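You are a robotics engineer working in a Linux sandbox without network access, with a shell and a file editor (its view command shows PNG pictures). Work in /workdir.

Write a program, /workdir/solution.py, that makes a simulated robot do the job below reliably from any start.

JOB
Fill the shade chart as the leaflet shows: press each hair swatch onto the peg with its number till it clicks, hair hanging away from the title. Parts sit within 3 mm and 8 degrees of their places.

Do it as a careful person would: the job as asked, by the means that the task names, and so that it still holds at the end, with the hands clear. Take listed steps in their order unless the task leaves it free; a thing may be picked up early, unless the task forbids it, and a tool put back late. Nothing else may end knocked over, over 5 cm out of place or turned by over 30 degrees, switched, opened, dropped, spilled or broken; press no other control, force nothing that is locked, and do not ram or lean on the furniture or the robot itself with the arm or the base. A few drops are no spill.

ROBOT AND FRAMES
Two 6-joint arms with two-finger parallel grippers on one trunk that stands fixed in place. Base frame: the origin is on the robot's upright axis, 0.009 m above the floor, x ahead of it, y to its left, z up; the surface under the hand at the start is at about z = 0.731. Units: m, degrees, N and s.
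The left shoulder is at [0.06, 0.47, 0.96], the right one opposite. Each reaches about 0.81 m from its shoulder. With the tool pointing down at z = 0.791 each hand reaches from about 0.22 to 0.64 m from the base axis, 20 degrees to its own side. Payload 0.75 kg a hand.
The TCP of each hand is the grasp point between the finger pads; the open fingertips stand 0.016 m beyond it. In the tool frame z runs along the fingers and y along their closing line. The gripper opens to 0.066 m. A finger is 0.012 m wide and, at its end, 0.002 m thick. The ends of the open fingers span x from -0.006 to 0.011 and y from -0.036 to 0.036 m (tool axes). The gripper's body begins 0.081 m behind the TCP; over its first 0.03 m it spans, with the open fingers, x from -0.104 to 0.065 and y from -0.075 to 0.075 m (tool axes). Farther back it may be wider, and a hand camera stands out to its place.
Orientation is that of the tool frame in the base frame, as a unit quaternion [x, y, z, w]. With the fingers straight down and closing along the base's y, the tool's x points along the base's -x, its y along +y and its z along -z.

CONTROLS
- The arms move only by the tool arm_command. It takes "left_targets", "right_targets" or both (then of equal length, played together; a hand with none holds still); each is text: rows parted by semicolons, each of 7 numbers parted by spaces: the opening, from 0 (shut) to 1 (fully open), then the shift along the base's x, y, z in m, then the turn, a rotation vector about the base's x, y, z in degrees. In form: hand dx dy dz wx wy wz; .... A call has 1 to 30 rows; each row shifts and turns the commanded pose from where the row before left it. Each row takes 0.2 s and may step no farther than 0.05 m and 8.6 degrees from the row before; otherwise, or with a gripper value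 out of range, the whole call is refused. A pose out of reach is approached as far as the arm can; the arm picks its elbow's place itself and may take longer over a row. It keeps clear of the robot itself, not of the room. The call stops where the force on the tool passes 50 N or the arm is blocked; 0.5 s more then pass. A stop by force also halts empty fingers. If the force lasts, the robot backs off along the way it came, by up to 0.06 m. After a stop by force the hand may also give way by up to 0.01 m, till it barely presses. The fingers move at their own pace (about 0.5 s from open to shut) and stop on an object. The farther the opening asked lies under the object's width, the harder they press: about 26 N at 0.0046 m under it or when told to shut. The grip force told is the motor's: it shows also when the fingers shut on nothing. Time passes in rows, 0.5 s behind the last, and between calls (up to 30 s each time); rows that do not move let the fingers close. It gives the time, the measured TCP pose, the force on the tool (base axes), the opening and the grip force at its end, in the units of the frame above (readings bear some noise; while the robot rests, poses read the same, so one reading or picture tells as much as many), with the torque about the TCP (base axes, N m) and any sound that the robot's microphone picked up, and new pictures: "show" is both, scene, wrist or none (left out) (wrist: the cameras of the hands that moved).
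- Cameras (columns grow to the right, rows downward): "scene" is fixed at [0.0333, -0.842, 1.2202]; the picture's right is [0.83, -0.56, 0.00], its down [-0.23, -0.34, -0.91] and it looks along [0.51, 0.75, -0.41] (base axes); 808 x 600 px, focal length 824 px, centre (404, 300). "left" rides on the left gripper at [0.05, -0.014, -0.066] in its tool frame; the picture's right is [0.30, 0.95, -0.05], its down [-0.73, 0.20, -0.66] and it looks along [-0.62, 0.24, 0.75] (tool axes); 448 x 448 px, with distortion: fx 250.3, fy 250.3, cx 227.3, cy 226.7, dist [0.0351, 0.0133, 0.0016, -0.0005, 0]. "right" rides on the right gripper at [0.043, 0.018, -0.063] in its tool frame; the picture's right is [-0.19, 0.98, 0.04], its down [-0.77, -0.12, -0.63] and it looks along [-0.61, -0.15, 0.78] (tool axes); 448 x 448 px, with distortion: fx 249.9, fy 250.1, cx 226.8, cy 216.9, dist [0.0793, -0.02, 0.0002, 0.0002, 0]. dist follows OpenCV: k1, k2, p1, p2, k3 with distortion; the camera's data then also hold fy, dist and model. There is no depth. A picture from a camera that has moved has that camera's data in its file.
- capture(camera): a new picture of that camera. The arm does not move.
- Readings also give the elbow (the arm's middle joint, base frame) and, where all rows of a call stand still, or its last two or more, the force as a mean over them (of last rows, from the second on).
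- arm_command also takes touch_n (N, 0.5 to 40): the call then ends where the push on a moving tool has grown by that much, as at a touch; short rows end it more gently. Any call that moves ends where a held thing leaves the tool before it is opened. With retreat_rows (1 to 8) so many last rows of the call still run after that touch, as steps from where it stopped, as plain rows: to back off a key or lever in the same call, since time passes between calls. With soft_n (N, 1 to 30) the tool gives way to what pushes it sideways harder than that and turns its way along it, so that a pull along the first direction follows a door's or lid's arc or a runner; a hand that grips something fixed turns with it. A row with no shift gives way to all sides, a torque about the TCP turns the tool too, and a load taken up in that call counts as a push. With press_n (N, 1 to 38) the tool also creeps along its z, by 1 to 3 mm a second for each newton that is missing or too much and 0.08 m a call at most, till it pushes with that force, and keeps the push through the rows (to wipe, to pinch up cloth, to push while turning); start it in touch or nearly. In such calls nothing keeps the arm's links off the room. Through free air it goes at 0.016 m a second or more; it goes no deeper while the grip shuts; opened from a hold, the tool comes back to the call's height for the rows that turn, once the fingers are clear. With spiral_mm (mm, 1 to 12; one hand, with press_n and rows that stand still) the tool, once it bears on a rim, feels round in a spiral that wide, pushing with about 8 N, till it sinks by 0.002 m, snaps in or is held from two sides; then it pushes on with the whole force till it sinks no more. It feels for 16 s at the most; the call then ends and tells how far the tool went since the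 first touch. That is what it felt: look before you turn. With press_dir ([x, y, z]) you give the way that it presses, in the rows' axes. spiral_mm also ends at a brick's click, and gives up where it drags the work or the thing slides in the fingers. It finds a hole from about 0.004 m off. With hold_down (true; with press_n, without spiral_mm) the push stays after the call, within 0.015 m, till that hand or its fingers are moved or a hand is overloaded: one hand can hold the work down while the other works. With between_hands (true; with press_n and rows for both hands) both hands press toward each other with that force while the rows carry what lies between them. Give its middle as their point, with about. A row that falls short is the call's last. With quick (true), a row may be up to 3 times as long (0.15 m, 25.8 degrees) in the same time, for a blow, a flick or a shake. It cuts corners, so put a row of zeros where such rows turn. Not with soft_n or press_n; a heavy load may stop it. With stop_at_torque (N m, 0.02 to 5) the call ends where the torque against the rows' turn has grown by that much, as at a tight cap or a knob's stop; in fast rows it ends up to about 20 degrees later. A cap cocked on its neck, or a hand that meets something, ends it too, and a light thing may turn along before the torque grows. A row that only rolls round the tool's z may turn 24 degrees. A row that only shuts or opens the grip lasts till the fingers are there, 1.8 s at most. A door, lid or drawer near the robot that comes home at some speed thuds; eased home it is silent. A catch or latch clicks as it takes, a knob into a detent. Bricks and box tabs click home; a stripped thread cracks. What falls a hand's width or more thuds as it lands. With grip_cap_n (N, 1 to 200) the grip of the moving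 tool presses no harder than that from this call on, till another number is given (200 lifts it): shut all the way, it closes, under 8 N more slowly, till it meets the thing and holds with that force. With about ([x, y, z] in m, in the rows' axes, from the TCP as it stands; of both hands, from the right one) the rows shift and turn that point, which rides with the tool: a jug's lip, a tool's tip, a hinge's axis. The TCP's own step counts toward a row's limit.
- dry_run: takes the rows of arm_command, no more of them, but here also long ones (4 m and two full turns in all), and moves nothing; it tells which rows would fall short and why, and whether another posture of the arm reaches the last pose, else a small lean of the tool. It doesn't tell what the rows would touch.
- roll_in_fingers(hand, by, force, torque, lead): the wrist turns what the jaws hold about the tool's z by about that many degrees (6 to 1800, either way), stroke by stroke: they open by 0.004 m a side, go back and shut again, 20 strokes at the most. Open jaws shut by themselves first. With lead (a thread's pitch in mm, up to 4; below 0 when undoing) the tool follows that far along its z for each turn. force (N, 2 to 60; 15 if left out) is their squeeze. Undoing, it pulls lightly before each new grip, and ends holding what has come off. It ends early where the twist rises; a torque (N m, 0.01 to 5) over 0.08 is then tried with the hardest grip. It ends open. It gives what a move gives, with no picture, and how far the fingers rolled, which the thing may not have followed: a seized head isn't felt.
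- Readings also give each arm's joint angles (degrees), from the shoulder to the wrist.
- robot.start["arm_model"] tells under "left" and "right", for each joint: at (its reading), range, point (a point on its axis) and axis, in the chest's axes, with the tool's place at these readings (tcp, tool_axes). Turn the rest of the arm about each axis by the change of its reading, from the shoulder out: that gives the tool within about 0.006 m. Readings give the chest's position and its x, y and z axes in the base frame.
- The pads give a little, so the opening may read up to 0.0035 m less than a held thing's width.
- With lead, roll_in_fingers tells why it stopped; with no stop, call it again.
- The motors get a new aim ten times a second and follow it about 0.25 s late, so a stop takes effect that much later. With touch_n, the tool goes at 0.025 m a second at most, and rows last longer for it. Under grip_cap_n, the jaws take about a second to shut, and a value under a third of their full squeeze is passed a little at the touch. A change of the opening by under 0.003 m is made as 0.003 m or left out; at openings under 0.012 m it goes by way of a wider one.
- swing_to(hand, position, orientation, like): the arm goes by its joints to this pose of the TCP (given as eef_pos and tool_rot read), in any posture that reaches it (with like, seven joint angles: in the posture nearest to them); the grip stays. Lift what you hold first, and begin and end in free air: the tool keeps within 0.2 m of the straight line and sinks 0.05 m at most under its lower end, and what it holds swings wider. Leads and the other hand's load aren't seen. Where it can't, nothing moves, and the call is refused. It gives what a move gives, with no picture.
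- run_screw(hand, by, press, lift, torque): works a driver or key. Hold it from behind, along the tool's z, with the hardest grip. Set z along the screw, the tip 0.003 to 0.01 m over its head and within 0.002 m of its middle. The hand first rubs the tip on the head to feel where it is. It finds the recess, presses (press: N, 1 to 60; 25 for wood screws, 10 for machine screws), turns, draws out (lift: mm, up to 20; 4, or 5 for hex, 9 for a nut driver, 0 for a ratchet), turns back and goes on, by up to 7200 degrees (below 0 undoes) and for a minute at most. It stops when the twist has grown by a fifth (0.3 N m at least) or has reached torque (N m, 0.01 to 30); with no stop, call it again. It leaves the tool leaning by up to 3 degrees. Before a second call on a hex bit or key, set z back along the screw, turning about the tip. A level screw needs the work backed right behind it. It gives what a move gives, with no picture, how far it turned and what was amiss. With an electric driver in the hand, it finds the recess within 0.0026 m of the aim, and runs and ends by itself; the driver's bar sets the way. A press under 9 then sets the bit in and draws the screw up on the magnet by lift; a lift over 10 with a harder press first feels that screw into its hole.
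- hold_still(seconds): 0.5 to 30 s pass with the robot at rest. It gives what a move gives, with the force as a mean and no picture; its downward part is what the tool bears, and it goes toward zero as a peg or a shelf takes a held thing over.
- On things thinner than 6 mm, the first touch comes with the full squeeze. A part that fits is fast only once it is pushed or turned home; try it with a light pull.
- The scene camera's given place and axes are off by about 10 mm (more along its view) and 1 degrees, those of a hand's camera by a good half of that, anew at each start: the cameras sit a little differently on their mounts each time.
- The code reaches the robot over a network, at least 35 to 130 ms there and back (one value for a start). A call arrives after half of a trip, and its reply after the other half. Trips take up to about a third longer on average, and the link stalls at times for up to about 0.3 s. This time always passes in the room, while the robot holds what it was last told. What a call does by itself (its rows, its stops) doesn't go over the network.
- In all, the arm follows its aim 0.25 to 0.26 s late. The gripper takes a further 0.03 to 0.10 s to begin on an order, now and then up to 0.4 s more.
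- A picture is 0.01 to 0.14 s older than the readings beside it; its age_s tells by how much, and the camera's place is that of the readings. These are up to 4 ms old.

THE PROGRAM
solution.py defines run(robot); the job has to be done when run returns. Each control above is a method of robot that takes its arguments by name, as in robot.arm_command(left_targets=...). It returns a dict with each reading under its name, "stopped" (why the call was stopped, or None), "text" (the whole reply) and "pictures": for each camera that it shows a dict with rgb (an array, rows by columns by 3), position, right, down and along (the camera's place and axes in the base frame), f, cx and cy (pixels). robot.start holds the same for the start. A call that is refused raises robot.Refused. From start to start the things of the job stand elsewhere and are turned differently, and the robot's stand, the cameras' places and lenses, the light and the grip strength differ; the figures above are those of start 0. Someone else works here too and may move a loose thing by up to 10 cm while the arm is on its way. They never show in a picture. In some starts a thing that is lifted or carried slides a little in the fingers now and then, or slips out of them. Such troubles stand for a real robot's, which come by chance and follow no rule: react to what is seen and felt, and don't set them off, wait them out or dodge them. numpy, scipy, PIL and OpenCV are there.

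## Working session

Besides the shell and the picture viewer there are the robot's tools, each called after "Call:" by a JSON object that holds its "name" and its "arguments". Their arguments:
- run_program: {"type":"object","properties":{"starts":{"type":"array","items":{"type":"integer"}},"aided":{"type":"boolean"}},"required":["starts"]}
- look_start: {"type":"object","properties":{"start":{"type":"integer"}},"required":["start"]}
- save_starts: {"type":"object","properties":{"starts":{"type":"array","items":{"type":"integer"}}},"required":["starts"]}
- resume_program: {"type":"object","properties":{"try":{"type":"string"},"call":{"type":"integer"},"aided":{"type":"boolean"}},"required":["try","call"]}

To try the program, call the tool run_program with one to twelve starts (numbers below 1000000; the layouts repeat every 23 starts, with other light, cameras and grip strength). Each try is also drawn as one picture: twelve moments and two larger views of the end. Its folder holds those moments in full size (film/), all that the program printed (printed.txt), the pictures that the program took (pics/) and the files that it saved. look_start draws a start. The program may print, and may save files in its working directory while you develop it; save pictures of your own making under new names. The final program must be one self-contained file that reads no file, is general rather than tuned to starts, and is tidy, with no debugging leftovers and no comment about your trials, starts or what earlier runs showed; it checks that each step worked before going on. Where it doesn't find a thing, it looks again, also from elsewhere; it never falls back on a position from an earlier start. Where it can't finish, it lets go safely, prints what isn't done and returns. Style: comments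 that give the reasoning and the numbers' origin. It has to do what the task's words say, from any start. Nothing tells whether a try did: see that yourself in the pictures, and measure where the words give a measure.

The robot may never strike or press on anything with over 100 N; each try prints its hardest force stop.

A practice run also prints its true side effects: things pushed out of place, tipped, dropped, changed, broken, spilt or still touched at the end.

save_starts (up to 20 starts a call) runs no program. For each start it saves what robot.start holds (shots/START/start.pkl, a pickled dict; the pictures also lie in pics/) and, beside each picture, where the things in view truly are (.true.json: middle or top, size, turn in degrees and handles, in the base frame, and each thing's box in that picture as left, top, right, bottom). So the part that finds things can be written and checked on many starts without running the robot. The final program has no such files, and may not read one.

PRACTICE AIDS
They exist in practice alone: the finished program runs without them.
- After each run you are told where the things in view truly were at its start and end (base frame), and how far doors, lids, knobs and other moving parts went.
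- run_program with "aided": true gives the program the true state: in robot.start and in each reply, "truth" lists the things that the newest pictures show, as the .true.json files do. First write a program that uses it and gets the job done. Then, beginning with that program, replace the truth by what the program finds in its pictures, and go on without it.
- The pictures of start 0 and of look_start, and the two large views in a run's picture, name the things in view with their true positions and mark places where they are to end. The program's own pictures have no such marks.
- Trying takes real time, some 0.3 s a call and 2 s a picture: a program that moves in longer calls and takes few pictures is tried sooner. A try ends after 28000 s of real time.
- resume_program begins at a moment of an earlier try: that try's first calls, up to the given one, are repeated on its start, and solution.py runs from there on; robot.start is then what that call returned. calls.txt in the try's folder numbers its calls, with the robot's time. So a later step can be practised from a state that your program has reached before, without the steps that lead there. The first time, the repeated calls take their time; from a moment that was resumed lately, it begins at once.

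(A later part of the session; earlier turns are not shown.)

```bash
cd /workdir; grep -E "PLAN|SETBACK|STOP|bearings|thud" runs/012_start4/dbg.txt | cut -c1-170; echo; grep -E "PLAN|SETBACK|STOP|bearings|thud" runs/012_start2/dbg.txt | cut -c1-170 | head -70
```

```text
54 81s bearings <508 -6 746 -2d> 0.927 12 [0, 1, 2, 3, 4, 5, 6, 7, 8, 9, 10, 11]
81 167s PLAN 0 R(0,-5) <572 -225 732 155d> <313 6 746 -2d>
97 200s PLAN 0 L(0,0) <313 5 746 -2d> None
117 232s PLAN 1 R(0,-5) <578 -311 732 158d> <312 6 746 -2d>
134 266s PLAN 1 L(0,5) <311 5 746 -2d> None
154 299s PLAN 2 L(180,-25) <408 229 732 -176d> None
171 331s PLAN 3 R(0,0) <344 -209 732 -17d> None
192 366s PLAN 4 R(0,0) <422 -322 732 29d> <317 2 746 -2d>
207 389s PLAN 4 L(0,0) <318 3 746 -2d> None
230 427s PLAN 5 R(180,-10) <491 -259 732 -157d> None
250 462s PLAN 6 L(180,-10) <380 290 732 163d> None
283 545s SETBACK 6 the swatch sits on its peg, but no click was heard
283 545s PLAN 6 R(0,0) <388 -34 748 -3d> None
302 578s PLAN 7 L(0,0) <538 324 732 17d> <316 2 746 -2d>
316 605s PLAN 7 R(0,0) <318 2 746 -1d> None
366 718s PLAN 8 L(0,25) <661 286 732 42d> None
387 749s PLAN 9 L(0,40,r-14) <713 192 732 8d> <550 320 732 -60d>
401 772s PLAN 9 L(0,5) <549 319 732 -60d> None
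421 801s PLAN 10 L(0,20) <580 231 732 -18d> None
443 836s PLAN 11 R(0,0) <390 -243 732 159d> None

54 79s bearings <528 18 751 -1d> 1.06 12 [0, 1, 2, 3, 4, 5, 6, 7, 8, 9, 10, 11]
59 120s PLAN 1 L(0,25) <657 218 734 -16d> <515 320 734 30d>
74 146s PLAN 5 L(180,-5) <303 157 734 -171d> <375 320 734 -120d>
87 166s PLAN 6 L(180,-5) <322 225 734 -151d> <305 280 734 90d>
122 233s PLAN 0 R(0,-5) <425 -236 734 -56d> <305 -45 751 -0d>
138 260s PLAN 0 L(0,0) <305 -46 751 -0d> None
162 297s PLAN 1 L(0,5) <517 320 734 30d> None
187 361s SETBACK 1 the swatch sits on its peg, but no click was heard
187 361s PLAN 1 L(0,5) <470 73 752 -1d> None
210 419s SETBACK 1 the swatch sits on its peg, but no click was heard
210 419s PLAN 1 L(0,5) <470 72 753 -1d> None
220 434s SETBACK 1 the fingers do not get down beside the swatch
220 434s PLAN 1 L(0,5) <470 72 754 -0d> None
243 493s SETBACK 1 the swatch sits on its peg, but no click was heard
243 493s PLAN 1 L(0,5) <469 73 752 0d> None
269 543s SETBACK 1 the chart is not where it was
269 543s PLAN 1 L(0,5) <472 72 754 0d> None
271 545s SETBACK 1 the swatch is not where it was
336 779s SETBACK 1 its swatch is nowhere to be seen
336 779s PLAN 2 R(180,-15) <469 -332 734 -159d> None
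369 846s PLAN 3 L(180,15) <616 360 734 175d> <305 36 751 2d>
383 877s PLAN 3 R(0,5) <304 38 751 2d> None
473 1158s SETBACK 1 its swatch is nowhere to be seen
473 1158s PLAN 4 R(0,-5) <498 -253 734 -180d> <308 -42 751 2d>
489 1191s PLAN 4 L(0,0) <309 -42 751 3d> None
509 1230s PLAN 5 L(0,-5) <375 321 734 -119d> None
535 1298s SETBACK 5 the swatch sits on its peg, but no click was heard
535 1298s PLAN 5 L(0,0) <385 79 753 2d> None
556 1356s SETBACK 5 the swatch sits on its peg, but no click was heard
556 1356s PLAN 5 L(0,0) <385 80 752 2d> None
578 1414s SETBACK 5 the swatch sits on its peg, but no click was heard
578 1414s PLAN 5 L(0,0) <386 80 752 3d> None
592 1464s SETBACK 5 the swatch sits on its peg, but no click was heard
592 1464s PLAN 5 L(0,0) <385 82 751 4d> None
614 1523s SETBACK 5 the swatch sits on its peg, but no click was heard
614 1523s PLAN 5 L(0,0) <384 83 752 3d> None
635 1561s PLAN 6 L(0,5) <303 280 734 90d> None
654 1592s PLAN 7 R(0,35,r7) <722 -286 734 -23d> <550 -280 734 60d>
668 1619s PLAN 7 R(0,0) <551 -279 734 60d> None
724 1738s PLAN 8 R(0,15) <634 -203 734 31d> <305 -0 734 0d>
738 1765s PLAN 8 L(0,0) <305 -2 734 -0d> None
763 1833s SETBACK 8 the swatch sits on its peg, but no click was heard
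763 1833s PLAN 8 L(0,0) <441 152 751 -1d> None
785 1892s SETBACK 8 the swatch sits on its peg, but no click was heard
785 1892s PLAN 8 L(0,0) <438 152 753 -1d> None
805 1921s PLAN 9 R(180,-5) <283 -261 734 -164d> <305 -40 734 -90d>
819 1947s PLAN 9 L(0,5) <305 -40 734 -90d> None
842 1994s PLAN 10 L(180,-10) <516 245 734 179d> None
865 2060s SETBACK 10 the swatch sits on its peg, but no click was heard
865 2060s PLAN 10 R(0,10) <437 -7 751 -2d> None
884 2123s SETBACK 10 the swatch sits on its peg, but no click was heard
884 2123s PLAN 10 R(0,15) <438 -4 751 -1d> None
901 2176s SETBACK 10 the swatch sits on its peg, but no click was heard
901 2176s PLAN 10 R(0,15) <438 -4 751 -3d> None
916 2226s SETBACK 10 the swatch sits on its peg, but no click was heard
916 2226s PLAN 10 R(0,15) <438 -3 751 1d> None
931 2276s SETBACK 10 the swatch sits on its peg, but no click was heard
931 2276s PLAN 10 R(0,15) <438 -3 751 1d> None
946 2325s SETBACK 10 the swatch sits on its peg, but no click was heard
946 2325s PLAN 10 R(0,15) <439 -3 751 -1d> None
961 2376s SETBACK 10 the swatch sits on its peg, but no click was heard
961 2376s PLAN 11 L(180,0) <514 388 734 -174d> <305 40 734 90d>
976 2403s PLAN 11 R(0,5) <306 40 734 90d> None
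1000 2444s PLAN 10 R(0,15) <438 -4 751 0d> None
1014 2494s SETBACK 10 the swatch sits on its peg, but no click was heard
1014 2494s PLAN 10 L(0,15) <439 -1 751 -0d> None
1017 2504s SETBACK 10 the swatch is not where it was
1020 2524s PLAN 10 L(0,15) <440 -1 751 -1d> None
```

```bash
cd /workdir && grep -E "PLAN|SETBACK|STOP|bearings|thud" runs/012_start0/dbg.txt | cut -c1-150 | head -32; echo; grep -E "PLAN|SETBACK|STOP|bearings|thud" runs/012_start6/dbg.txt | cut -c1-150 | head -24
```

```text
54 76s bearings <534 -84 746 0d> 0.946 12 [0, 1, 2, 3, 4, 5, 6, 7, 8, 9, 10, 11]
59 116s PLAN 9 R(0,-5) <333 -216 731 -24d> <445 -320 731 -30d>
97 189s PLAN 0 R(0,40,hair-40) <756 -329 731 -11d> <550 -360 731 90d>
112 216s PLAN 0 R(0,25) <549 -359 731 90d> None
130 246s SETBACK 0 the chart is not where it was
130 246s PLAN 0 R(0,25) <549 -361 734 90d> None
151 278s SETBACK 0 the chart is not where it was
151 278s PLAN 0 R(0,25) <546 -359 734 89d> None
174 312s SETBACK 0 the chart is not where it was
174 312s PLAN 0 R(0,25) <547 -358 731 89d> None
194 342s SETBACK 0 the chart is not where it was
194 342s PLAN 0 R(0,25) <546 -358 731 90d> None
215 374s SETBACK 0 the chart is not where it was
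215 374s PLAN 0 R(0,25) <546 -357 731 91d> None
230 399s SETBACK 0 the chart is not where it was
230 399s PLAN 1 R(0,15) <656 -329 731 -4d> None
255 462s SETBACK 1 the chart is not where it was
255 462s PLAN 1 R(0,15) <656 -328 731 -4d> None
272 487s SETBACK 1 the chart is not where it was
272 487s PLAN 1 R(0,15) <655 -325 731 -3d> None
290 514s SETBACK 1 the chart is not where it was
290 514s PLAN 1 R(0,15) <654 -323 731 -3d> None
306 538s SETBACK 1 the chart is not where it was
306 538s PLAN 1 R(0,15) <655 -324 731 -3d> None
323 563s SETBACK 1 the chart is not where it was
323 563s PLAN 1 R(0,15) <656 -323 731 -2d> None
341 589s SETBACK 1 the chart is not where it was
341 589s PLAN 1 R(0,15) <656 -321 731 -3d> None
359 614s SETBACK 1 the chart is not where it was
359 614s PLAN 2 L(0,-20) <636 230 731 -147d> <308 -2 746 -0d>
375 645s PLAN 2 R(0,0) <307 -2 746 -0d> None
392 674s SETBACK 2 the chart is not where it was

54 77s bearings <547 12 749 3d> 1.03 12 [0, 1, 2, 3, 4, 5, 6, 7, 8, 9, 10, 11]
81 165s PLAN 0 R(0,0) <507 -347 733 168d> <304 20 749 2d>
95 197s PLAN 0 L(0,0) <304 19 749 2d> None
114 231s PLAN 1 L(0,5) <576 294 733 -25d> None
134 262s PLAN 2 R(0,15) <574 -195 733 11d> None
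170 342s SETBACK 2 the swatch sits on its peg, but no click was heard
170 342s PLAN 2 R(0,15) <468 -14 751 1d> None
202 398s PLAN 3 R(0,0) <458 -242 733 -56d> None
218 425s SETBACK 3 the chart is not where it was
218 425s PLAN 3 R(0,0) <458 -241 733 -55d> None
233 449s SETBACK 3 the chart is not where it was
233 449s PLAN 3 R(0,0) <459 -239 733 -55d> None
249 474s SETBACK 3 the chart is not where it was
249 474s PLAN 3 R(0,0) <458 -238 733 -58d> None
264 498s SETBACK 3 the chart is not where it was
264 498s PLAN 3 R(0,0) <458 -238 733 -58d> None
282 526s SETBACK 3 the chart is not where it was
282 526s PLAN 3 R(0,0) <459 -235 733 -58d> None
298 550s SETBACK 3 the chart is not where it was
298 550s PLAN 3 R(0,0) <458 -234 733 -57d> None
314 576s SETBACK 3 the chart is not where it was
314 576s PLAN 3 R(0,0) <458 -234 733 -57d> None
331 602s SETBACK 3 the chart is not where it was
331 602s PLAN 3 R(0,0) <458 -233 733 -56d> None
```

```bash
cd /workdir && cat > dev/seg.sh <<'E'
awk -v a=$2 -v b=$3 '$1>=a && $1<=b' /workdir/runs/$1/dbg.txt | grep -vE "${4:-NOTHING}" | cut -c1-${5:-190}
E
sh dev/seg.sh 012_start2 162 243 grip; echo; sh dev/seg.sh 012_start2 555 635 'grip|settle'
```

```text
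162 297s    chart [ 0.8 -0.6  0.6  0.2  0.2 -0.2]
162 297s    seated 0.988 [ 0.3 -0.3 -0.2 -0.  -0.8 -0.2]
162 297s PLAN 1 L(0,5) <517 320 734 30d> None
164 301s    inspect 1.46 [-1.8 -1.4  0.   0.   0.  -1.5]
165 303s    settle 1 [-2.7 -0.9  0.1]
167 306s    settle 2 [ 0.9 -0.   1. ]
171 311s    in_hand 0.956 [ 1.1  0.1 -0.6  0.  -0.5 -0.2]
171 311s    chart [ 0.4  0.   1.3 -0.1  0.4  0. ]
174 315s    settle 3 [-1.2  0.3 -0.2]
175 315s    in_hand 0.954 [-0.1  0.  -0.   0.   0.2 -0.1]
175 315s    chart [ 0.   0.1  1.  -0.   0.4 -0.1]
178 319s    settle 3 [ 0.8 -0.3  1.4]
179 337s    pressed [ 0.9 -0.6  1.3 -1.3 -1.8  0.1]  [': [-0.0005, 0.0005, -0.0001]']
180 337s    in_hand 0.949 [-0.   0.   0.1  0.1  0.1  0. ]
180 337s    chart [ 1.1 -1.   1.  -0.2  0.2  0.1]
181 354s    pressed [-0.6  0.7  1.4 -0.7 -0.9 -1. ]  ['h: [-0.0002, 0.0003, 0.0001]']
182 354s    in_hand 0.953 [-0.1 -0.   0.   0.   0.2 -0.1]
182 354s    chart [-0.6  0.2  0.9 -0.2  0.2  0.3]
187 361s    chart [-0.6  0.5  0.9 -0.1  0.1 -0.2]
187 361s    seated 0.982 [ 0.   0.5  1.6 -0.  -1.2 -0.6]
187 361s SETBACK 1 the swatch sits on its peg, but no click was heard
187 361s PLAN 1 L(0,5) <470 73 752 -1d> None
189 363s    inspect 1.37 [-0.4 -0.6  3.   0.3 -1.5 -0.6]
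190 366s    settle 1 [-0.9  0.5  0.9]
191 367s    settle 1 [-0.5 -0.5  1.2]
195 372s    in_hand 0.935 [ 1.  -0.5 -1.6  0.3 -0.9 -0.5]
195 372s    chart [-0.   0.1  0.7 -0.1  0.1 -0.1]
196 373s    settle 1 [ 0.1 -1.7  0.9]
197 373s    in_hand 0.901 [ 0.  -0.   0.  -0.   0.1  0. ]
197 373s    chart [ 0.1 -0.5  0.9 -0.2  0.3  0.1]
201 378s    settle 4 [ 0.1 -0.4 -2.1]
202 396s    pressed [ 0.4 -1.3  2.6 -2.1 -0.6 -0.1]  [': [-0.0004, 0.0002, -0.0001]']
203 396s    in_hand 0.905 [-0.1  0.1  0.1  0.2 -0.2 -0. ]
203 396s    chart [ 0.9 -0.6  1.  -0.2  0.3 -0. ]
204 413s    pressed [-1.1 -0.1  2.7 -2.  -1.  -1.3]  [': [-0.0005, 0.0006, -0.0001]']
205 413s    in_hand 0.908 [ 0.1  0.1  0.   0.3 -0.1  0. ]
205 413s    chart [-0.3  0.   0.9 -0.1  0.2  0.3]
210 419s    chart [-0.7  0.5  0.8 -0.2  0.1  0.1]
210 419s    seated 0.968 [ 0.4 -0.6  2.   1.3 -1.3 -0.9]
210 419s SETBACK 1 the swatch sits on its peg, but no click was heard
210 419s PLAN 1 L(0,5) <470 72 753 -1d> None
212 422s    inspect 1.31 [-0.4  0.4  1.5  0.  -1.3  0.6]
213 424s    settle 1 [ 0.5  2.1 -1.1]
217 429s    settle 4 [ 0.5 -0.7  4.8]
220 434s SETBACK 1 the fingers do not get down beside the swatch
220 434s PLAN 1 L(0,5) <470 72 754 -0d> None
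222 436s    inspect 1.36 [-0.4  0.1  1.1  1.2 -0.2  0.1]
223 438s    settle 1 [-1.8 -1.2  1.4]
224 440s    settle 1 [ 0.9 -0.   1.1]
228 444s    in_hand 0.959 [ 0.9 -0.5 -0.9  0.3 -2.9 -1. ]
228 444s    chart [ 0.   0.6  0.8 -0.   0.2 -0.1]
229 446s    settle 1 [ 1.7 -1.1  1.4]
230 446s    in_hand 0.932 [ 0.1  0.1 -0.1  0.3 -0.4 -0. ]
230 446s    chart [ 0.1 -0.2  1.2 -0.2  0.2  0. ]
234 451s    settle 4 [ 0.7  0.3 -1.5]
235 469s    pressed [-0.5 -0.5  2.8 -1.2 -1.8 -0.6]  [': [-0.0011, 0.0009, -0.0001]']
236 469s    in_hand 0.932 [-0.1  0.   0.1  0.1 -0.   0.1]
236 469s    chart [ 0.4 -0.5  0.9 -0.1  0.2  0.4]
237 486s    pressed [-1.  -0.5  2.8 -1.8 -1.8 -0.8]  [': [-0.0005, 0.0003, -0.0001]']
238 486s    in_hand 0.934 [-0.2  0.   0.1  0.1  0.2  0. ]
238 486s    chart [-0.2 -0.4  1.  -0.2  0.2  0.3]
243 493s    chart [-0.4  0.1  0.5 -0.1  0.1 -0.1]
243 493s    seated 0.97 [ 0.  -0.4  1.6  1.5 -0.1 -0.2]
243 493s SETBACK 1 the swatch sits on its peg, but no click was heard
243 493s PLAN 1 L(0,5) <469 73 752 0d> None

556 1356s    chart [-0.2  0.1  0.6 -0.   0.2 -0. ]
556 1356s    seated 0.98 [ 0.3 -0.3  1.   0.2 -1.1 -1. ]
556 1356s SETBACK 5 the swatch sits on its peg, but no click was heard
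556 1356s PLAN 5 L(0,0) <385 80 752 2d> None
558 1358s    inspect 1.42 [ 0.2 -0.   2.1  0.9 -2.7 -0.2]
564 1367s    in_hand 0.965 [ 0.8 -0.1 -0.7 -0.  -2.9  0.1]
564 1367s    chart [ 0.3 -0.5  1.1 -0.3  0.2  0.1]
567 1370s    in_hand 0.965 [-0.1 -0.1 -0.  -0.1  0.2  0. ]
567 1370s    chart [-0.1  0.6  0.6 -0.1  0.4  0. ]
570 1390s    pressed [ 0.8 -1.3  2.  -1.6 -1.1 -1.3]  [': [-0.0002, 0.0002, -0.0001]']
571 1390s    in_hand 0.965 [-0.  -0.1  0.4  0.  -0.5 -0.2]
571 1390s    chart [ 0.7 -1.1  0.7 -0.1  0.3 -0.2]
572 1407s    pressed [-0.1 -0.1  2.3 -1.7 -1.9 -1. ]  ['ouch: [-0.0001, 0.0001, 0.0]']
573 1407s    in_hand 0.961 [-0.1  0.1  0.   0.1  0.   0. ]
573 1407s    chart [-0.   0.1  0.8 -0.2  0.3  0.1]
578 1414s    chart [-0.3  0.4  0.5 -0.1  0.3 -0.1]
578 1414s    seated 0.987 [ 0.6  0.5  1.5 -0.7 -1.9  0.5]
578 1414s SETBACK 5 the swatch sits on its peg, but no click was heard
578 1414s PLAN 5 L(0,0) <386 80 752 3d> None
580 1417s    inspect 1.24 [-0.6  0.2 -1.5  0.7  1.9  0.2]
584 1440s    pressed [ 0.   1.1 -1.4 -0.3 -0.6  1.4]  [': [-0.0001, 0.0001, -0.0005]']
585 1440s    in_hand 0.962 [-0.2 -0.1  2.4  0.  -0.6 -0.7]
585 1440s    chart [-0.4  1.5  0.6 -0.2  0.3  0.1]
586 1457s    pressed [ 0.2 -0.3  1.  -0.6 -1.6 -0. ]  ['ouch: [-0.0002, 0.0001, 0.0]']
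587 1457s    in_hand 0.963 [-0.1 -0.   0.2  0.  -0.1 -0.1]
587 1457s    chart [ 0.2  0.1  0.4 -0.   0.4  0.1]
592 1464s    chart [-0.7  0.5  0.5 -0.1  0.3 -0. ]
592 1464s    seated 0.992 [ 0.5  0.2  0.7 -0.1 -1.7  1. ]
592 1464s SETBACK 5 the swatch sits on its peg, but no click was heard
592 1464s PLAN 5 L(0,0) <385 82 751 4d> None
594 1467s    inspect 1.4 [ 0.1  0.   3.5  1.3 -2.8  0.1]
601 1477s    in_hand 0.955 [ 0.6 -0.1 -1.3 -0.2 -3.5 -0. ]
601 1477s    chart [-0.1  0.6  0.7 -0.2  0.3  0.1]
603 1479s    in_hand 0.955 [-0.1 -0.1 -0.1 -0.1  0.2  0. ]
603 1479s    chart [ 0.2  0.   0.6 -0.1  0.3  0. ]
606 1499s    pressed [ 0.6 -0.2  1.6 -1.7 -0.7 -0.5]  [': [-0.0004, 0.0002, -0.0004]']
607 1499s    in_hand 0.957 [ 0.1 -0.  -0.   0.   0.1  0. ]
607 1499s    chart [ 0.6 -0.5  0.5 -0.2  0.3  0. ]
608 1517s    pressed [-0.   0.5  1.7 -1.9 -0.8 -0.9]  ['h: [-0.0002, 0.0002, 0.0001]']
609 1517s    in_hand 0.96 [-0.1 -0.  -0.   0.   0.3 -0.1]
609 1517s    chart [-0.2  0.3  0.5 -0.   0.4 -0.1]
614 1523s    chart [-0.8  0.8  0.6 -0.1  0.3  0.1]
614 1523s    seated 0.964 [ 0.7 -0.2  1.7  2.7 -2.3 -0.1]
614 1523s SETBACK 5 the swatch sits on its peg, but no click was heard
614 1523s PLAN 5 L(0,0) <384 83 752 3d> None
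616 1526s    inspect 1.4 [-0.1 -0.   1.4 -1.2 -1.1 -0.4]
624 1537s    in_hand 0.952 [ 1.1 -0.1 -0.6 -0.1 -2.9 -0.2]
624 1537s    chart [ 0.4  0.2  0.6 -0.1  0.3  0. ]
626 1539s    in_hand 0.946 [-0.   0.  -0.1 -0.   0.1 -0. ]
626 1539s    chart [-0.2 -0.1  0.6 -0.1  0.4  0.1]
630 1555s     ['heard: snap']
630 1555s    pressed [ 2.6 -3.5  0.7 -0.6  0.  -0.3]  it sank and bears again, or is held from two sides; the com [': [0.0021, -0.0027, -0.0013]']
635 1561s    chart [ 1.7 -3.2  0.5 -0.2  0.3 -0.2]
635 1561s    seated 0.994 [ 0.3 -0.   0.6 -0.  -0.4  0.3]
635 1561s PLAN 6 L(0,5) <303 280 734 90d> None
```

```bash
cd /workdir && sh dev/seg.sh 012_start0 72 130; echo;  sh dev/seg.sh 012_start6 143 218 grip
```

```text
72 141s    grip 34.8 35.1
76 150s    chart [-0.2 -0.  -0.1  0.1  0.1 -0.1]
77 151s    settle 1 [-0.2  2.1 -0. ]
79 154s    settle 2 [0.8 0.7 0.8]
80 155s    grip 0 11.3
82 158s    chart [ 0.7  0.9  0.   0.  -0.  -0. ]
83 160s    settle 1 [0.3 1.3 0.5]
84 161s    settle 1 [0.4 0.  0.1]
85 163s    grip 0 11.3
86 166s    slid [-0.4 -0.4 -0.8  0.2 -0.3  0.1] 0.0113 [12.0, -15.9, -6.0]
86 166s    slid [ 1.   0.1 -0.3  0.  -0.2  0.2] 0.0113 [10.3, 9.5, -7.4]
87 170s    slid [-0.1 -0.2 -0.8  0.4 -0.2  0.1] 0.0113 [9.9, -15.9, -5.8]
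87 170s    slid [ 1.2  0.5 -0.2 -0.1 -0.3  0.1] 0.0113 [7.9, 8.8, -7.0]
88 173s    slid [-1.2  0.2 -0.4  0.2 -0.3  0.3] 0.0113 [9.7, -14.4, -6.3]
88 173s    slid [ 0.   1.3 -0.3 -0.3  0.1  0.3] 0.0113 [7.1, 8.7, -7.9]
89 176s    slid [-1.   0.5 -0.3  0.3 -0.3  0.1] 0.0113 [7.5, -15.0, -6.3]
89 176s    slid [-0.5  1.4 -0.3 -0.3 -0.2 -0.1] 0.0113 [5.8, 8.7, -7.9]
91 180s    grip 24.3 24.2
92 181s    grip 24.3 24.2
97 189s    chart [-0.1  0.5 -0.6  0.2  0.1 -0.2]
97 189s PLAN 0 R(0,40,hair-40) <756 -329 731 -11d> <550 -360 731 90d>
100 198s    inspect 1.44 [-0.6  0.2  0.   0.   0.  -0.3]
101 200s    settle 1 [-0.9  1.4  1.3]
103 202s    settle 2 [0.6 0.6 1.7]
104 203s    grip 0 27.3
107 209s    in_hand 0.89 [ 0.1  0.1  0.3  0.2 -0.2  0. ]
109 212s    settle 1 [-0.6  1.2  0.1]
111 215s    grip 40.3 40.2
112 216s PLAN 0 R(0,25) <549 -359 731 90d> None
114 219s    inspect 1.34 [-2.1  0.1  3.1 -3.2 -0.4 -0. ]
116 222s    settle 2 [ 0.1  0.2 -0.1]
119 225s    settle 3 [-0.4  0.5  2.1]
120 227s    grip 0 21.8
123 232s    in_hand 0.908 [ 1.2  0.3 -2.1 -0.8  0.2  1.1]
123 232s    setback the chart is not where it was
127 241s    settle 1 [-0.2  0.4  1.8]
129 244s    grip 34.8 34.7
130 246s SETBACK 0 the chart is not where it was
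130 246s PLAN 0 R(0,25) <549 -361 734 90d> None

143 280s    in_hand 0.972 [ 1.  -0.1  1.1 -0.  -0.6  0.5]
143 280s    chart [-0.4 -0.5  0.5  0.2  0.   0.2]
146 284s    settle 3 [0.9 1.7 2.2]
147 284s    in_hand 0.968 [-0.2  0.1  0.2  0.1  0.1  0. ]
147 284s    chart [ 0.1  0.3  0.6  0.2  0.1 -0. ]
153 291s    settle 6 [-0.5 -0.9 -2. ]
154 309s    pressed [ 6.4  8.6  8.5  2.  -1.9 -0.5]  ['ch: [0.0013, 0.0033, 0.0002]']
155 309s    in_hand 0.968 [-0.   0.   0.1 -0.  -0.2 -0. ]
155 309s    chart [ 0.4 -0.1  0.4  0.1  0.   0. ]
158 312s    in_hand 0.965 [ 0.1 -0.1  0.  -0.  -0.5 -0. ]
158 312s    chart [-0.5  0.1  0.6  0.2  0.1 -0. ]
161 316s    settle 3 [0.8 1.4 5.6]
162 316s    in_hand 0.965 [0.  0.  0.  0.  0.1 0.1]
162 316s    chart [ 0.2  0.   0.5  0.2 -0.1  0. ]
163 318s    settle 1 [ 0.5 -0.9 -1.8]
164 335s    pressed [ 0.3 -0.4  2.1  0.6 -1.1 -0.4]  ['uch: [0.0, -0.0007, -0.0001]']
165 335s    in_hand 0.933 [-0.   0.  -0.1  0.   0.2 -0.2]
165 335s    chart [ 0.4 -0.2  0.5  0.1  0.1  0. ]
170 342s    chart [ 0.2  0.   0.5  0.  -0.  -0.1]
170 342s    seated 0.977 [ 0.7  0.1  1.4  1.5 -2.1 -0.8]
170 342s SETBACK 2 the swatch sits on its peg, but no click was heard
170 342s PLAN 2 R(0,15) <468 -14 751 1d> None
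172 345s    inspect 1.3 [-0.2  0.4  1.7  0.7 -3.5  0.4]
174 349s    settle 2 [-0.1  0.8 -0.5]
175 350s    settle 1 [-0.7 -0.8  0.3]
179 354s    in_hand 0.942 [ 0.9  0.1 -1.   0.5 -2.7 -0.6]
179 354s    chart [ 0.1 -0.2  0.9  0.1 -0.  -0. ]
181 357s    settle 2 [ 0.8 -0.6 -0.7]
182 357s    in_hand 0.91 [-0.1  0.  -0.3  0.   2.  -0.2]
182 357s    chart [-0.1  0.   0.3  0.1 -0.1 -0.1]
186 362s    settle 4 [0.3 0.2 4.8]
187 380s    pressed [ 4.7  4.8  7.8  0.6 -1.6  0.4]  ['ch: [0.001, 0.0008, -0.0001]']
188 380s    in_hand 0.948 [-0.4 -0.1  0.3 -0.  -0.3 -0. ]
188 380s    chart [0.7 0.5 0.5 0.1 0.  0.2]
191 384s    in_hand 0.918 [ 0.1  0.  -0.1 -0.   0.7 -0. ]
191 384s    chart [-0.2  0.2  0.2  0.1 -0.1 -0.1]
192 386s    settle 1 [-0.   0.5  1.8]
193 386s    in_hand 0.925 [ 0.1  0.  -0.1 -0.   0.  -0. ]
193 386s    chart [ 0.3 -0.2  0.5  0.2 -0.   0.1]
196 389s    settle 3 [-0.3 -0.1 -3.8]
197 393s     ['heard: snap']
197 393s    pressed [ 2.4  2.   0.3  0.5 -0.4  0.4] : it sank and bears again, or is held from two sides; the co ['h: [0.0015, 0.0014, -0.0056]']
202 398s    chart [ 1.3  1.6  0.2  0.1 -0.1  0.2]
202 398s    seated 0.955 [ 0.2 -0.   0.8 -0.1 -0.7 -0. ]
202 398s PLAN 3 R(0,0) <458 -242 733 -56d> None
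204 402s    inspect 1.3 [0.1 1.3 0.  0.  0.  0.6]
205 405s    settle 1 [-1.4 -0.8 -0.8]
207 407s    settle 2 [-1.  -0.2  0.3]
211 413s    in_hand 0.94 [ 1.1  0.   0.1  0.1 -2.9 -1.1]
211 413s    setback the chart is not where it was
215 421s    settle 1 [-1.2  0.4 -0.2]
218 425s SETBACK 3 the chart is not where it was
218 425s PLAN 3 R(0,0) <458 -241 733 -55d> None
```

```bash
cd /workdir && wc -l src/*.py && cat src/p0_head.py src/p1_arm.py
```

```text
  103 src/p0_head.py
  221 src/p1_arm.py
  233 src/p2_see.py
  113 src/p3_things.py
  140 src/p4_chart.py
  170 src/p5_swatch.py
  214 src/p6_scene.py
  122 src/p7_plan.py
  300 src/p8_job.py
 1616 total
"""Fill the shade chart: press the twelve hair swatches onto their numbered pegs."""

import itertools
import re
from collections import namedtuple
from contextlib import suppress

import cv2
import numpy as np
from scipy.optimize import least_squares, linear_sum_assignment
from scipy.spatial.transform import Rotation

DEG = np.pi / 180
X, Y, Z = np.eye(3)


class Setback(Exception):
    """A step did not work out; the caller looks again and tries anew."""


class DeadEnd(Setback):
    """A setback that trying again at once would not mend."""


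# ---------------------------------------------------------------------------
# Geometry. Poses are 4 x 4 matrices; most helpers also take stacks of them.
# ---------------------------------------------------------------------------

def shift(x=0.0, y=0.0, z=0.0):
    offset = np.stack(np.broadcast_arrays(x, y, z), -1)
    pose = np.tile(np.eye(4), offset.shape[:-1] + (1, 1))
    pose[..., :3, 3] = offset
    return pose


def turn(axis, angle):
    i, j = {"x": (1, 2), "y": (2, 0), "z": (0, 1)}[axis]
    pose = np.tile(np.eye(4), np.shape(angle) + (1, 1))
    pose[..., i, i] = pose[..., j, j] = np.cos(angle)
    pose[..., j, i] = np.sin(angle)
    pose[..., i, j] = -np.sin(angle)
    return pose


def level(x, y, z, yaw):
    """The pose of a thing that lies flat."""
    return shift(x, y, z) @ turn("z", yaw)


def inverse(pose):
    return np.linalg.inv(pose)


def place_of(pose):
    return pose[..., :3, 3]


def yaw_of(pose):
    return np.arctan2(pose[..., 1, 0], pose[..., 0, 0])


def tilt_of(pose):
    return np.arccos(np.clip(pose[..., 2, 2], -1, 1))


def carry(pose, points):
    """Points (n x 3) given in the pose's frame, in the frame that the pose is given in."""
    return points @ np.swapaxes(pose[..., :3, :3], -1, -2) + pose[..., None, :3, 3]


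def pose_from(vector):
    """A pose from a shift and a rotation vector; vector_from undoes it."""
    pose = shift(*vector.T[:3])
    pose[..., :3, :3] = Rotation.from_rotvec(vector[..., 3:]).as_matrix()
    return pose


def vector_from(pose):
    return np.r_[pose[:3, 3], Rotation.from_matrix(pose[:3, :3]).as_rotvec()]


def length(vectors):
    return np.linalg.norm(vectors, axis=-1)


def unit(vectors):
    return vectors / (length(vectors)[..., None] + 1e-12)


def wrap(angle):
    return (angle + np.pi) % (2 * np.pi) - np.pi


def apart(pose, other):
    """Distance of two poses as seen from above."""
    return length(pose[..., :2, 3] - other[..., :2, 3])


def grid(*axes):
    """All combinations of the axes' values, one to a row."""
    return np.stack(np.meshgrid(*axes, indexing="ij"), -1).reshape(-1, len(axes)).astype(float)


# ---------------------------------------------------------------------------
# The arms
# ---------------------------------------------------------------------------

FULL_OPENING = 0.066
# Hand poses are those of the "tip", the middle between the fingers' ends. The robot's data put
# it 0.016 beyond the TCP, and the ends' span (x from -0.006 to 0.011) is off centre.
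TIP = shift(0.004, 0, 0.016)
POINTING_DOWN = turn("y", np.pi)
# Joint ranges of arm_model in the angles of Arm.chain, less 2 to 5 degrees. Elbow and wrist
# also stay bent by some degrees, since they lose a direction of motion when straight.
JOINT_MIN = np.array([-120, -125, 14, -110, 18, -171]) * DEG
JOINT_MAX = np.array([120, -11, 150, 110, 118, 171]) * DEG
# Found by comparing read with commanded poses: friction leaves each joint this far behind its
# aim, and the arm's weight draws it this far beyond (for each unit of its lever).
DEAD_BAND = np.array([0.10, 0.85, 0.45, 0.13, 0.19, 0.15]) * DEG
DROOP = np.array([0, 0.58, 0.43, 0.5, 0.3, 0]) * DEG


def stance(yaw=0.0, pitch=0.0, roll=0.0):
    """Fingers down and closing along y; pitch points them ahead, roll to the left."""
    return turn("z", yaw) @ turn("y", -np.asarray(pitch)) @ turn("x", roll) @ POINTING_DOWN


def levers(joints):
    """The lever of the arm's weight about each joint, in forearm lengths or hand lengths."""
    q = np.moveaxis(joints, -1, 0)
    fore = q[1] + q[2]
    hand = np.cos(fore) * np.cos(q[4]) - np.sin(fore) * np.cos(q[3]) * np.sin(q[4])
    elbow = np.cos(fore) + 0.25 * hand
    roll = np.cos(fore) * np.sin(q[3]) * np.sin(q[4])
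    wrist = np.cos(fore) * np.cos(q[3]) * np.cos(q[4]) - np.sin(fore) * np.sin(q[4])
    return np.stack([0 * fore, 1.6 * np.cos(q[1]) + elbow, elbow, -roll, wrist, 0 * fore], -1)


class Arm:
    """One arm: its kinematics, the errors of its readings, and its moves."""

    def __init__(self, robot, side):
        self.robot, self.side = robot, side
        self.sign = 1 if side == "left" else -1
        model = robot.start["arm_model"][side]
        shoulder, elbow, wrist = np.array(model["point"])[[1, 3, 5]]
        self.shoulder = shoulder + robot.start["chest position"]
        self.links = length(np.diff([shoulder, elbow, wrist, model["tcp"]], axis=0))
        self.hand_length = self.links[2] + TIP[2, 3]
        self.base_error = np.eye(4)
        self.joint_error = np.zeros(6)
        self.sag = np.zeros(3)
        self.tip_in_tool = TIP
        self.lead = np.zeros(6)     # how far each joint's aim is ahead of the joint
        self.opening = FULL_OPENING
        self.clicked = False        # a snap was heard since this was last cleared
        self.read(robot.start)
        self.wanted = self.joints
        self.camera = inverse(self.tcp @ TIP) @ told_pose(robot.start["pictures"][side])

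    def read(self, reply):
        self.tcp = shift(*reply[self.side + "_eef_pos"])
        self.tcp[:3, :3] = Rotation.from_quat(reply[self.side + "_tool_rot"]).as_matrix()
        self.joints = self.solve(self.tcp)
        self.width = reply[self.side + "_grip_width"]
        self.clicked |= bool(re.search("heard:.*(snap|click)", reply["text"]))
        if reply["stopped"]:        # a stop sets the aim to where the arm is
            self.lead = np.clip(DROOP * levers(self.joints), -DEAD_BAND, DEAD_BAND)

    def chain(self, joints):
        """The TCP of an ideal arm. At zero it points straight ahead."""
        q = np.moveaxis(joints, -1, 0)
        upper, fore, hand = self.links
        return (shift(*self.shoulder) @ turn("z", q[0]) @ turn("y", q[1]) @ shift(upper)
                @ turn("y", q[2]) @ shift(fore) @ turn("x", q[3]) @ turn("y", q[4])
                @ turn("x", q[5]) @ shift(hand) @ turn("y", np.pi / 2))

    def solve(self, tcp):
        """Undoes chain, elbow up. Out of reach the elbow comes out straight."""
        upper, fore, hand = self.links
        wrist = place_of(tcp) - hand * tcp[..., :3, 2] - self.shoulder
        reach = length(wrist)
        waist = np.arctan2(wrist[..., 1], wrist[..., 0])
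        dip = -np.arcsin(wrist[..., 2] / reach)
        up = np.arccos(np.clip((upper**2 + reach**2 - fore**2) / (2 * upper * reach), -1, 1))
        down = np.arccos(np.clip((fore**2 + reach**2 - upper**2) / (2 * fore * reach), -1, 1))
        rest = turn("y", -dip - down) @ turn("z", -waist) @ tcp @ turn("y", -np.pi / 2)
        return np.stack([waist, dip - up, up + down,
                         np.arctan2(rest[..., 1, 0], -rest[..., 2, 0]),
                         np.arccos(np.clip(rest[..., 0, 0], -1, 1)),
                         np.arctan2(rest[..., 0, 1], rest[..., 0, 2])], -1)

    def misreading(self, joints):
        """True less read joint angles: a fixed error, and bending by the weight's lever."""
        return self.joint_error + self.sag[[0, 0, 1, 2, 2, 2]] * levers(joints)

    def tip_at(self, joints):
        return self.base_error @ self.chain(joints + self.misreading(joints)) @ self.tip_in_tool

    def joints_for(self, tip):
        true = self.solve(inverse(self.base_error) @ tip @ inverse(self.tip_in_tool))
        return true - self.misreading(true - self.misreading(true))

    @property
    def tip(self):
        return self.tip_at(self.joints)

    def slack(self, tip):
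        """The least angle that any joint has left at this pose; below zero out of reach."""
        joints = self.joints_for(tip)
        return np.minimum(joints - JOINT_MIN, JOINT_MAX - joints).min(-1)

    def path(self, start, goal, stride=0.035):
        """Tip poses from start to goal, one for each row.

        Seen from above the wrist goes straight, so it stays in reach. Height, pitch and roll
        change evenly, so a held swatch stays level; the yaw goes the way round that the last
        joint allows.
        """
        ends = []
        for tip in (start, goal):
            yaw, nose, roll = Rotation.from_matrix((tip @ POINTING_DOWN)[:3, :3]).as_euler("ZYX")
            joints = self.joints_for(tip)
            wound = joints[0] - joints[5]
            wrist = place_of(tip @ shift(z=-self.hand_length))
            ends.append([*wrist[:2], tip[2, 3], wound + wrap(yaw - wound), -nose, roll])
        change = np.diff(ends, axis=0)[0]
        travel = max(length(change[:3]), length(place_of(goal) - place_of(start)))
        rows = int(max(travel / stride, length(change[3:]) / (7 * DEG))) + 1
        steps = np.linspace(*ends, rows + 1)[1:].T
        tips = shift(*steps[:2]) @ stance(*steps[3:]) @ shift(z=self.hand_length)
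        tips[:, 2, 3] = steps[2]
        return tips

    def aim_for(self, joints):
        return self.chain(joints + self.lead - DROOP * levers(joints))

    def rows_along(self, tips):
        """Command rows that lead each joint by its dead band, once it goes 0.15 degrees one way."""
        self.wanted, aim, rows = self.joints, self.aim_for(self.joints), []
        for joints in self.joints_for(tips):
            swing = 2 * DEAD_BAND * (joints - self.wanted) / (0.15 * DEG)
            self.lead = np.clip(self.lead + swing, -DEAD_BAND, DEAD_BAND)
            self.wanted, last, aim = joints, aim, self.aim_for(joints)
            step = np.r_[place_of(aim) - place_of(last), vector_from(aim @ inverse(last))[3:] / DEG]
            parts = int(max(length(step[:3]) / 0.049, length(step[3:]) / 8.5)) + 1
            rows += [[self.opening / FULL_OPENING, *step / parts]] * parts
        return rows

    def rest(self, rows):
        return [[self.opening / FULL_OPENING] + [0] * 6] * rows

    def move(self, goal, stride=0.035):
        drive({self: self.path(self.tip, goal, stride)})

    def off(self, goal):
        return length(place_of(self.tip) - place_of(goal))

    def settle(self, goal, within=0.0015):
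        """Comes slowly to a goal. The wrist, which sticks least, makes up what is left sideways."""
        for _ in range(3):
            self.move(goal, stride=0.008)
            if self.off(goal) < 0.004 and abs(self.tip[2, 3] - goal[2, 3]) < 0.002:
                break
        for _ in range(3):
            if not within < apart(self.tip, goal) < 0.005:
                break
            miss, axis = (place_of(goal) - place_of(self.tip)) * [1, 1, 0], self.tip[:3, 2]
            miss -= Z * (miss @ axis) / axis[2]
            swing = np.cross(Z, miss @ self.tip[:3, :3]) / self.hand_length
            tip = self.tip @ pose_from(np.r_[-self.hand_length * Z, swing])
            drive({self: (tip @ shift(z=self.hand_length))[None]})

    def stay(self, rows, **options):
        return command({self: self.rest(rows)}, **options)

    def grip(self, opening):
        self.opening = opening
        self.stay(3)

    def look(self):
        picture = self.robot.capture(camera=self.side)["pictures"][self.side]
        return View(picture, self)


def told_pose(picture):
    pose = shift(*picture["position"])
    axes = np.stack([picture["right"], picture["down"], picture["along"]], 1)
    pose[:3, :3] = Rotation.from_matrix(axes).as_matrix()
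    return pose


def command(rows, **options):
    """Plays rows for one or both arms. Gives the reason why they were stopped, or None."""
    robot = next(iter(rows)).robot
    for arm, own in rows.items():
        options[arm.side + "_targets"] = "; ".join(" ".join(f"{value:.5f}" for value in row)
                                                   for row in own)
    try:
        reply = robot.arm_command(**options)
    except robot.Refused as refusal:
        raise Setback(f"a move was refused: {refusal}") from refusal
    for arm in rows:
        arm.read(reply)
    return reply["stopped"]


def drive(paths, loaded=False):
    """Runs one or both arms along their tip poses; a row at rest lets them catch up.

    Under load, what an arm then lacks is counted as lead, so that the next move takes it back.
    """
    rows = {arm: arm.rows_along(tips) for arm, tips in paths.items()}
    count = max(map(len, rows.values())) + 1
    rows = {arm: own + arm.rest(count - len(own)) for arm, own in rows.items()}
    for at in range(0, count, 30):
        stopped = command({arm: own[at:at + 30] for arm, own in rows.items()})
        if stopped:
            raise Setback(stopped)
    if loaded:
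        for arm in rows:
            arm.lead = arm.lead + arm.wanted - arm.joints
```

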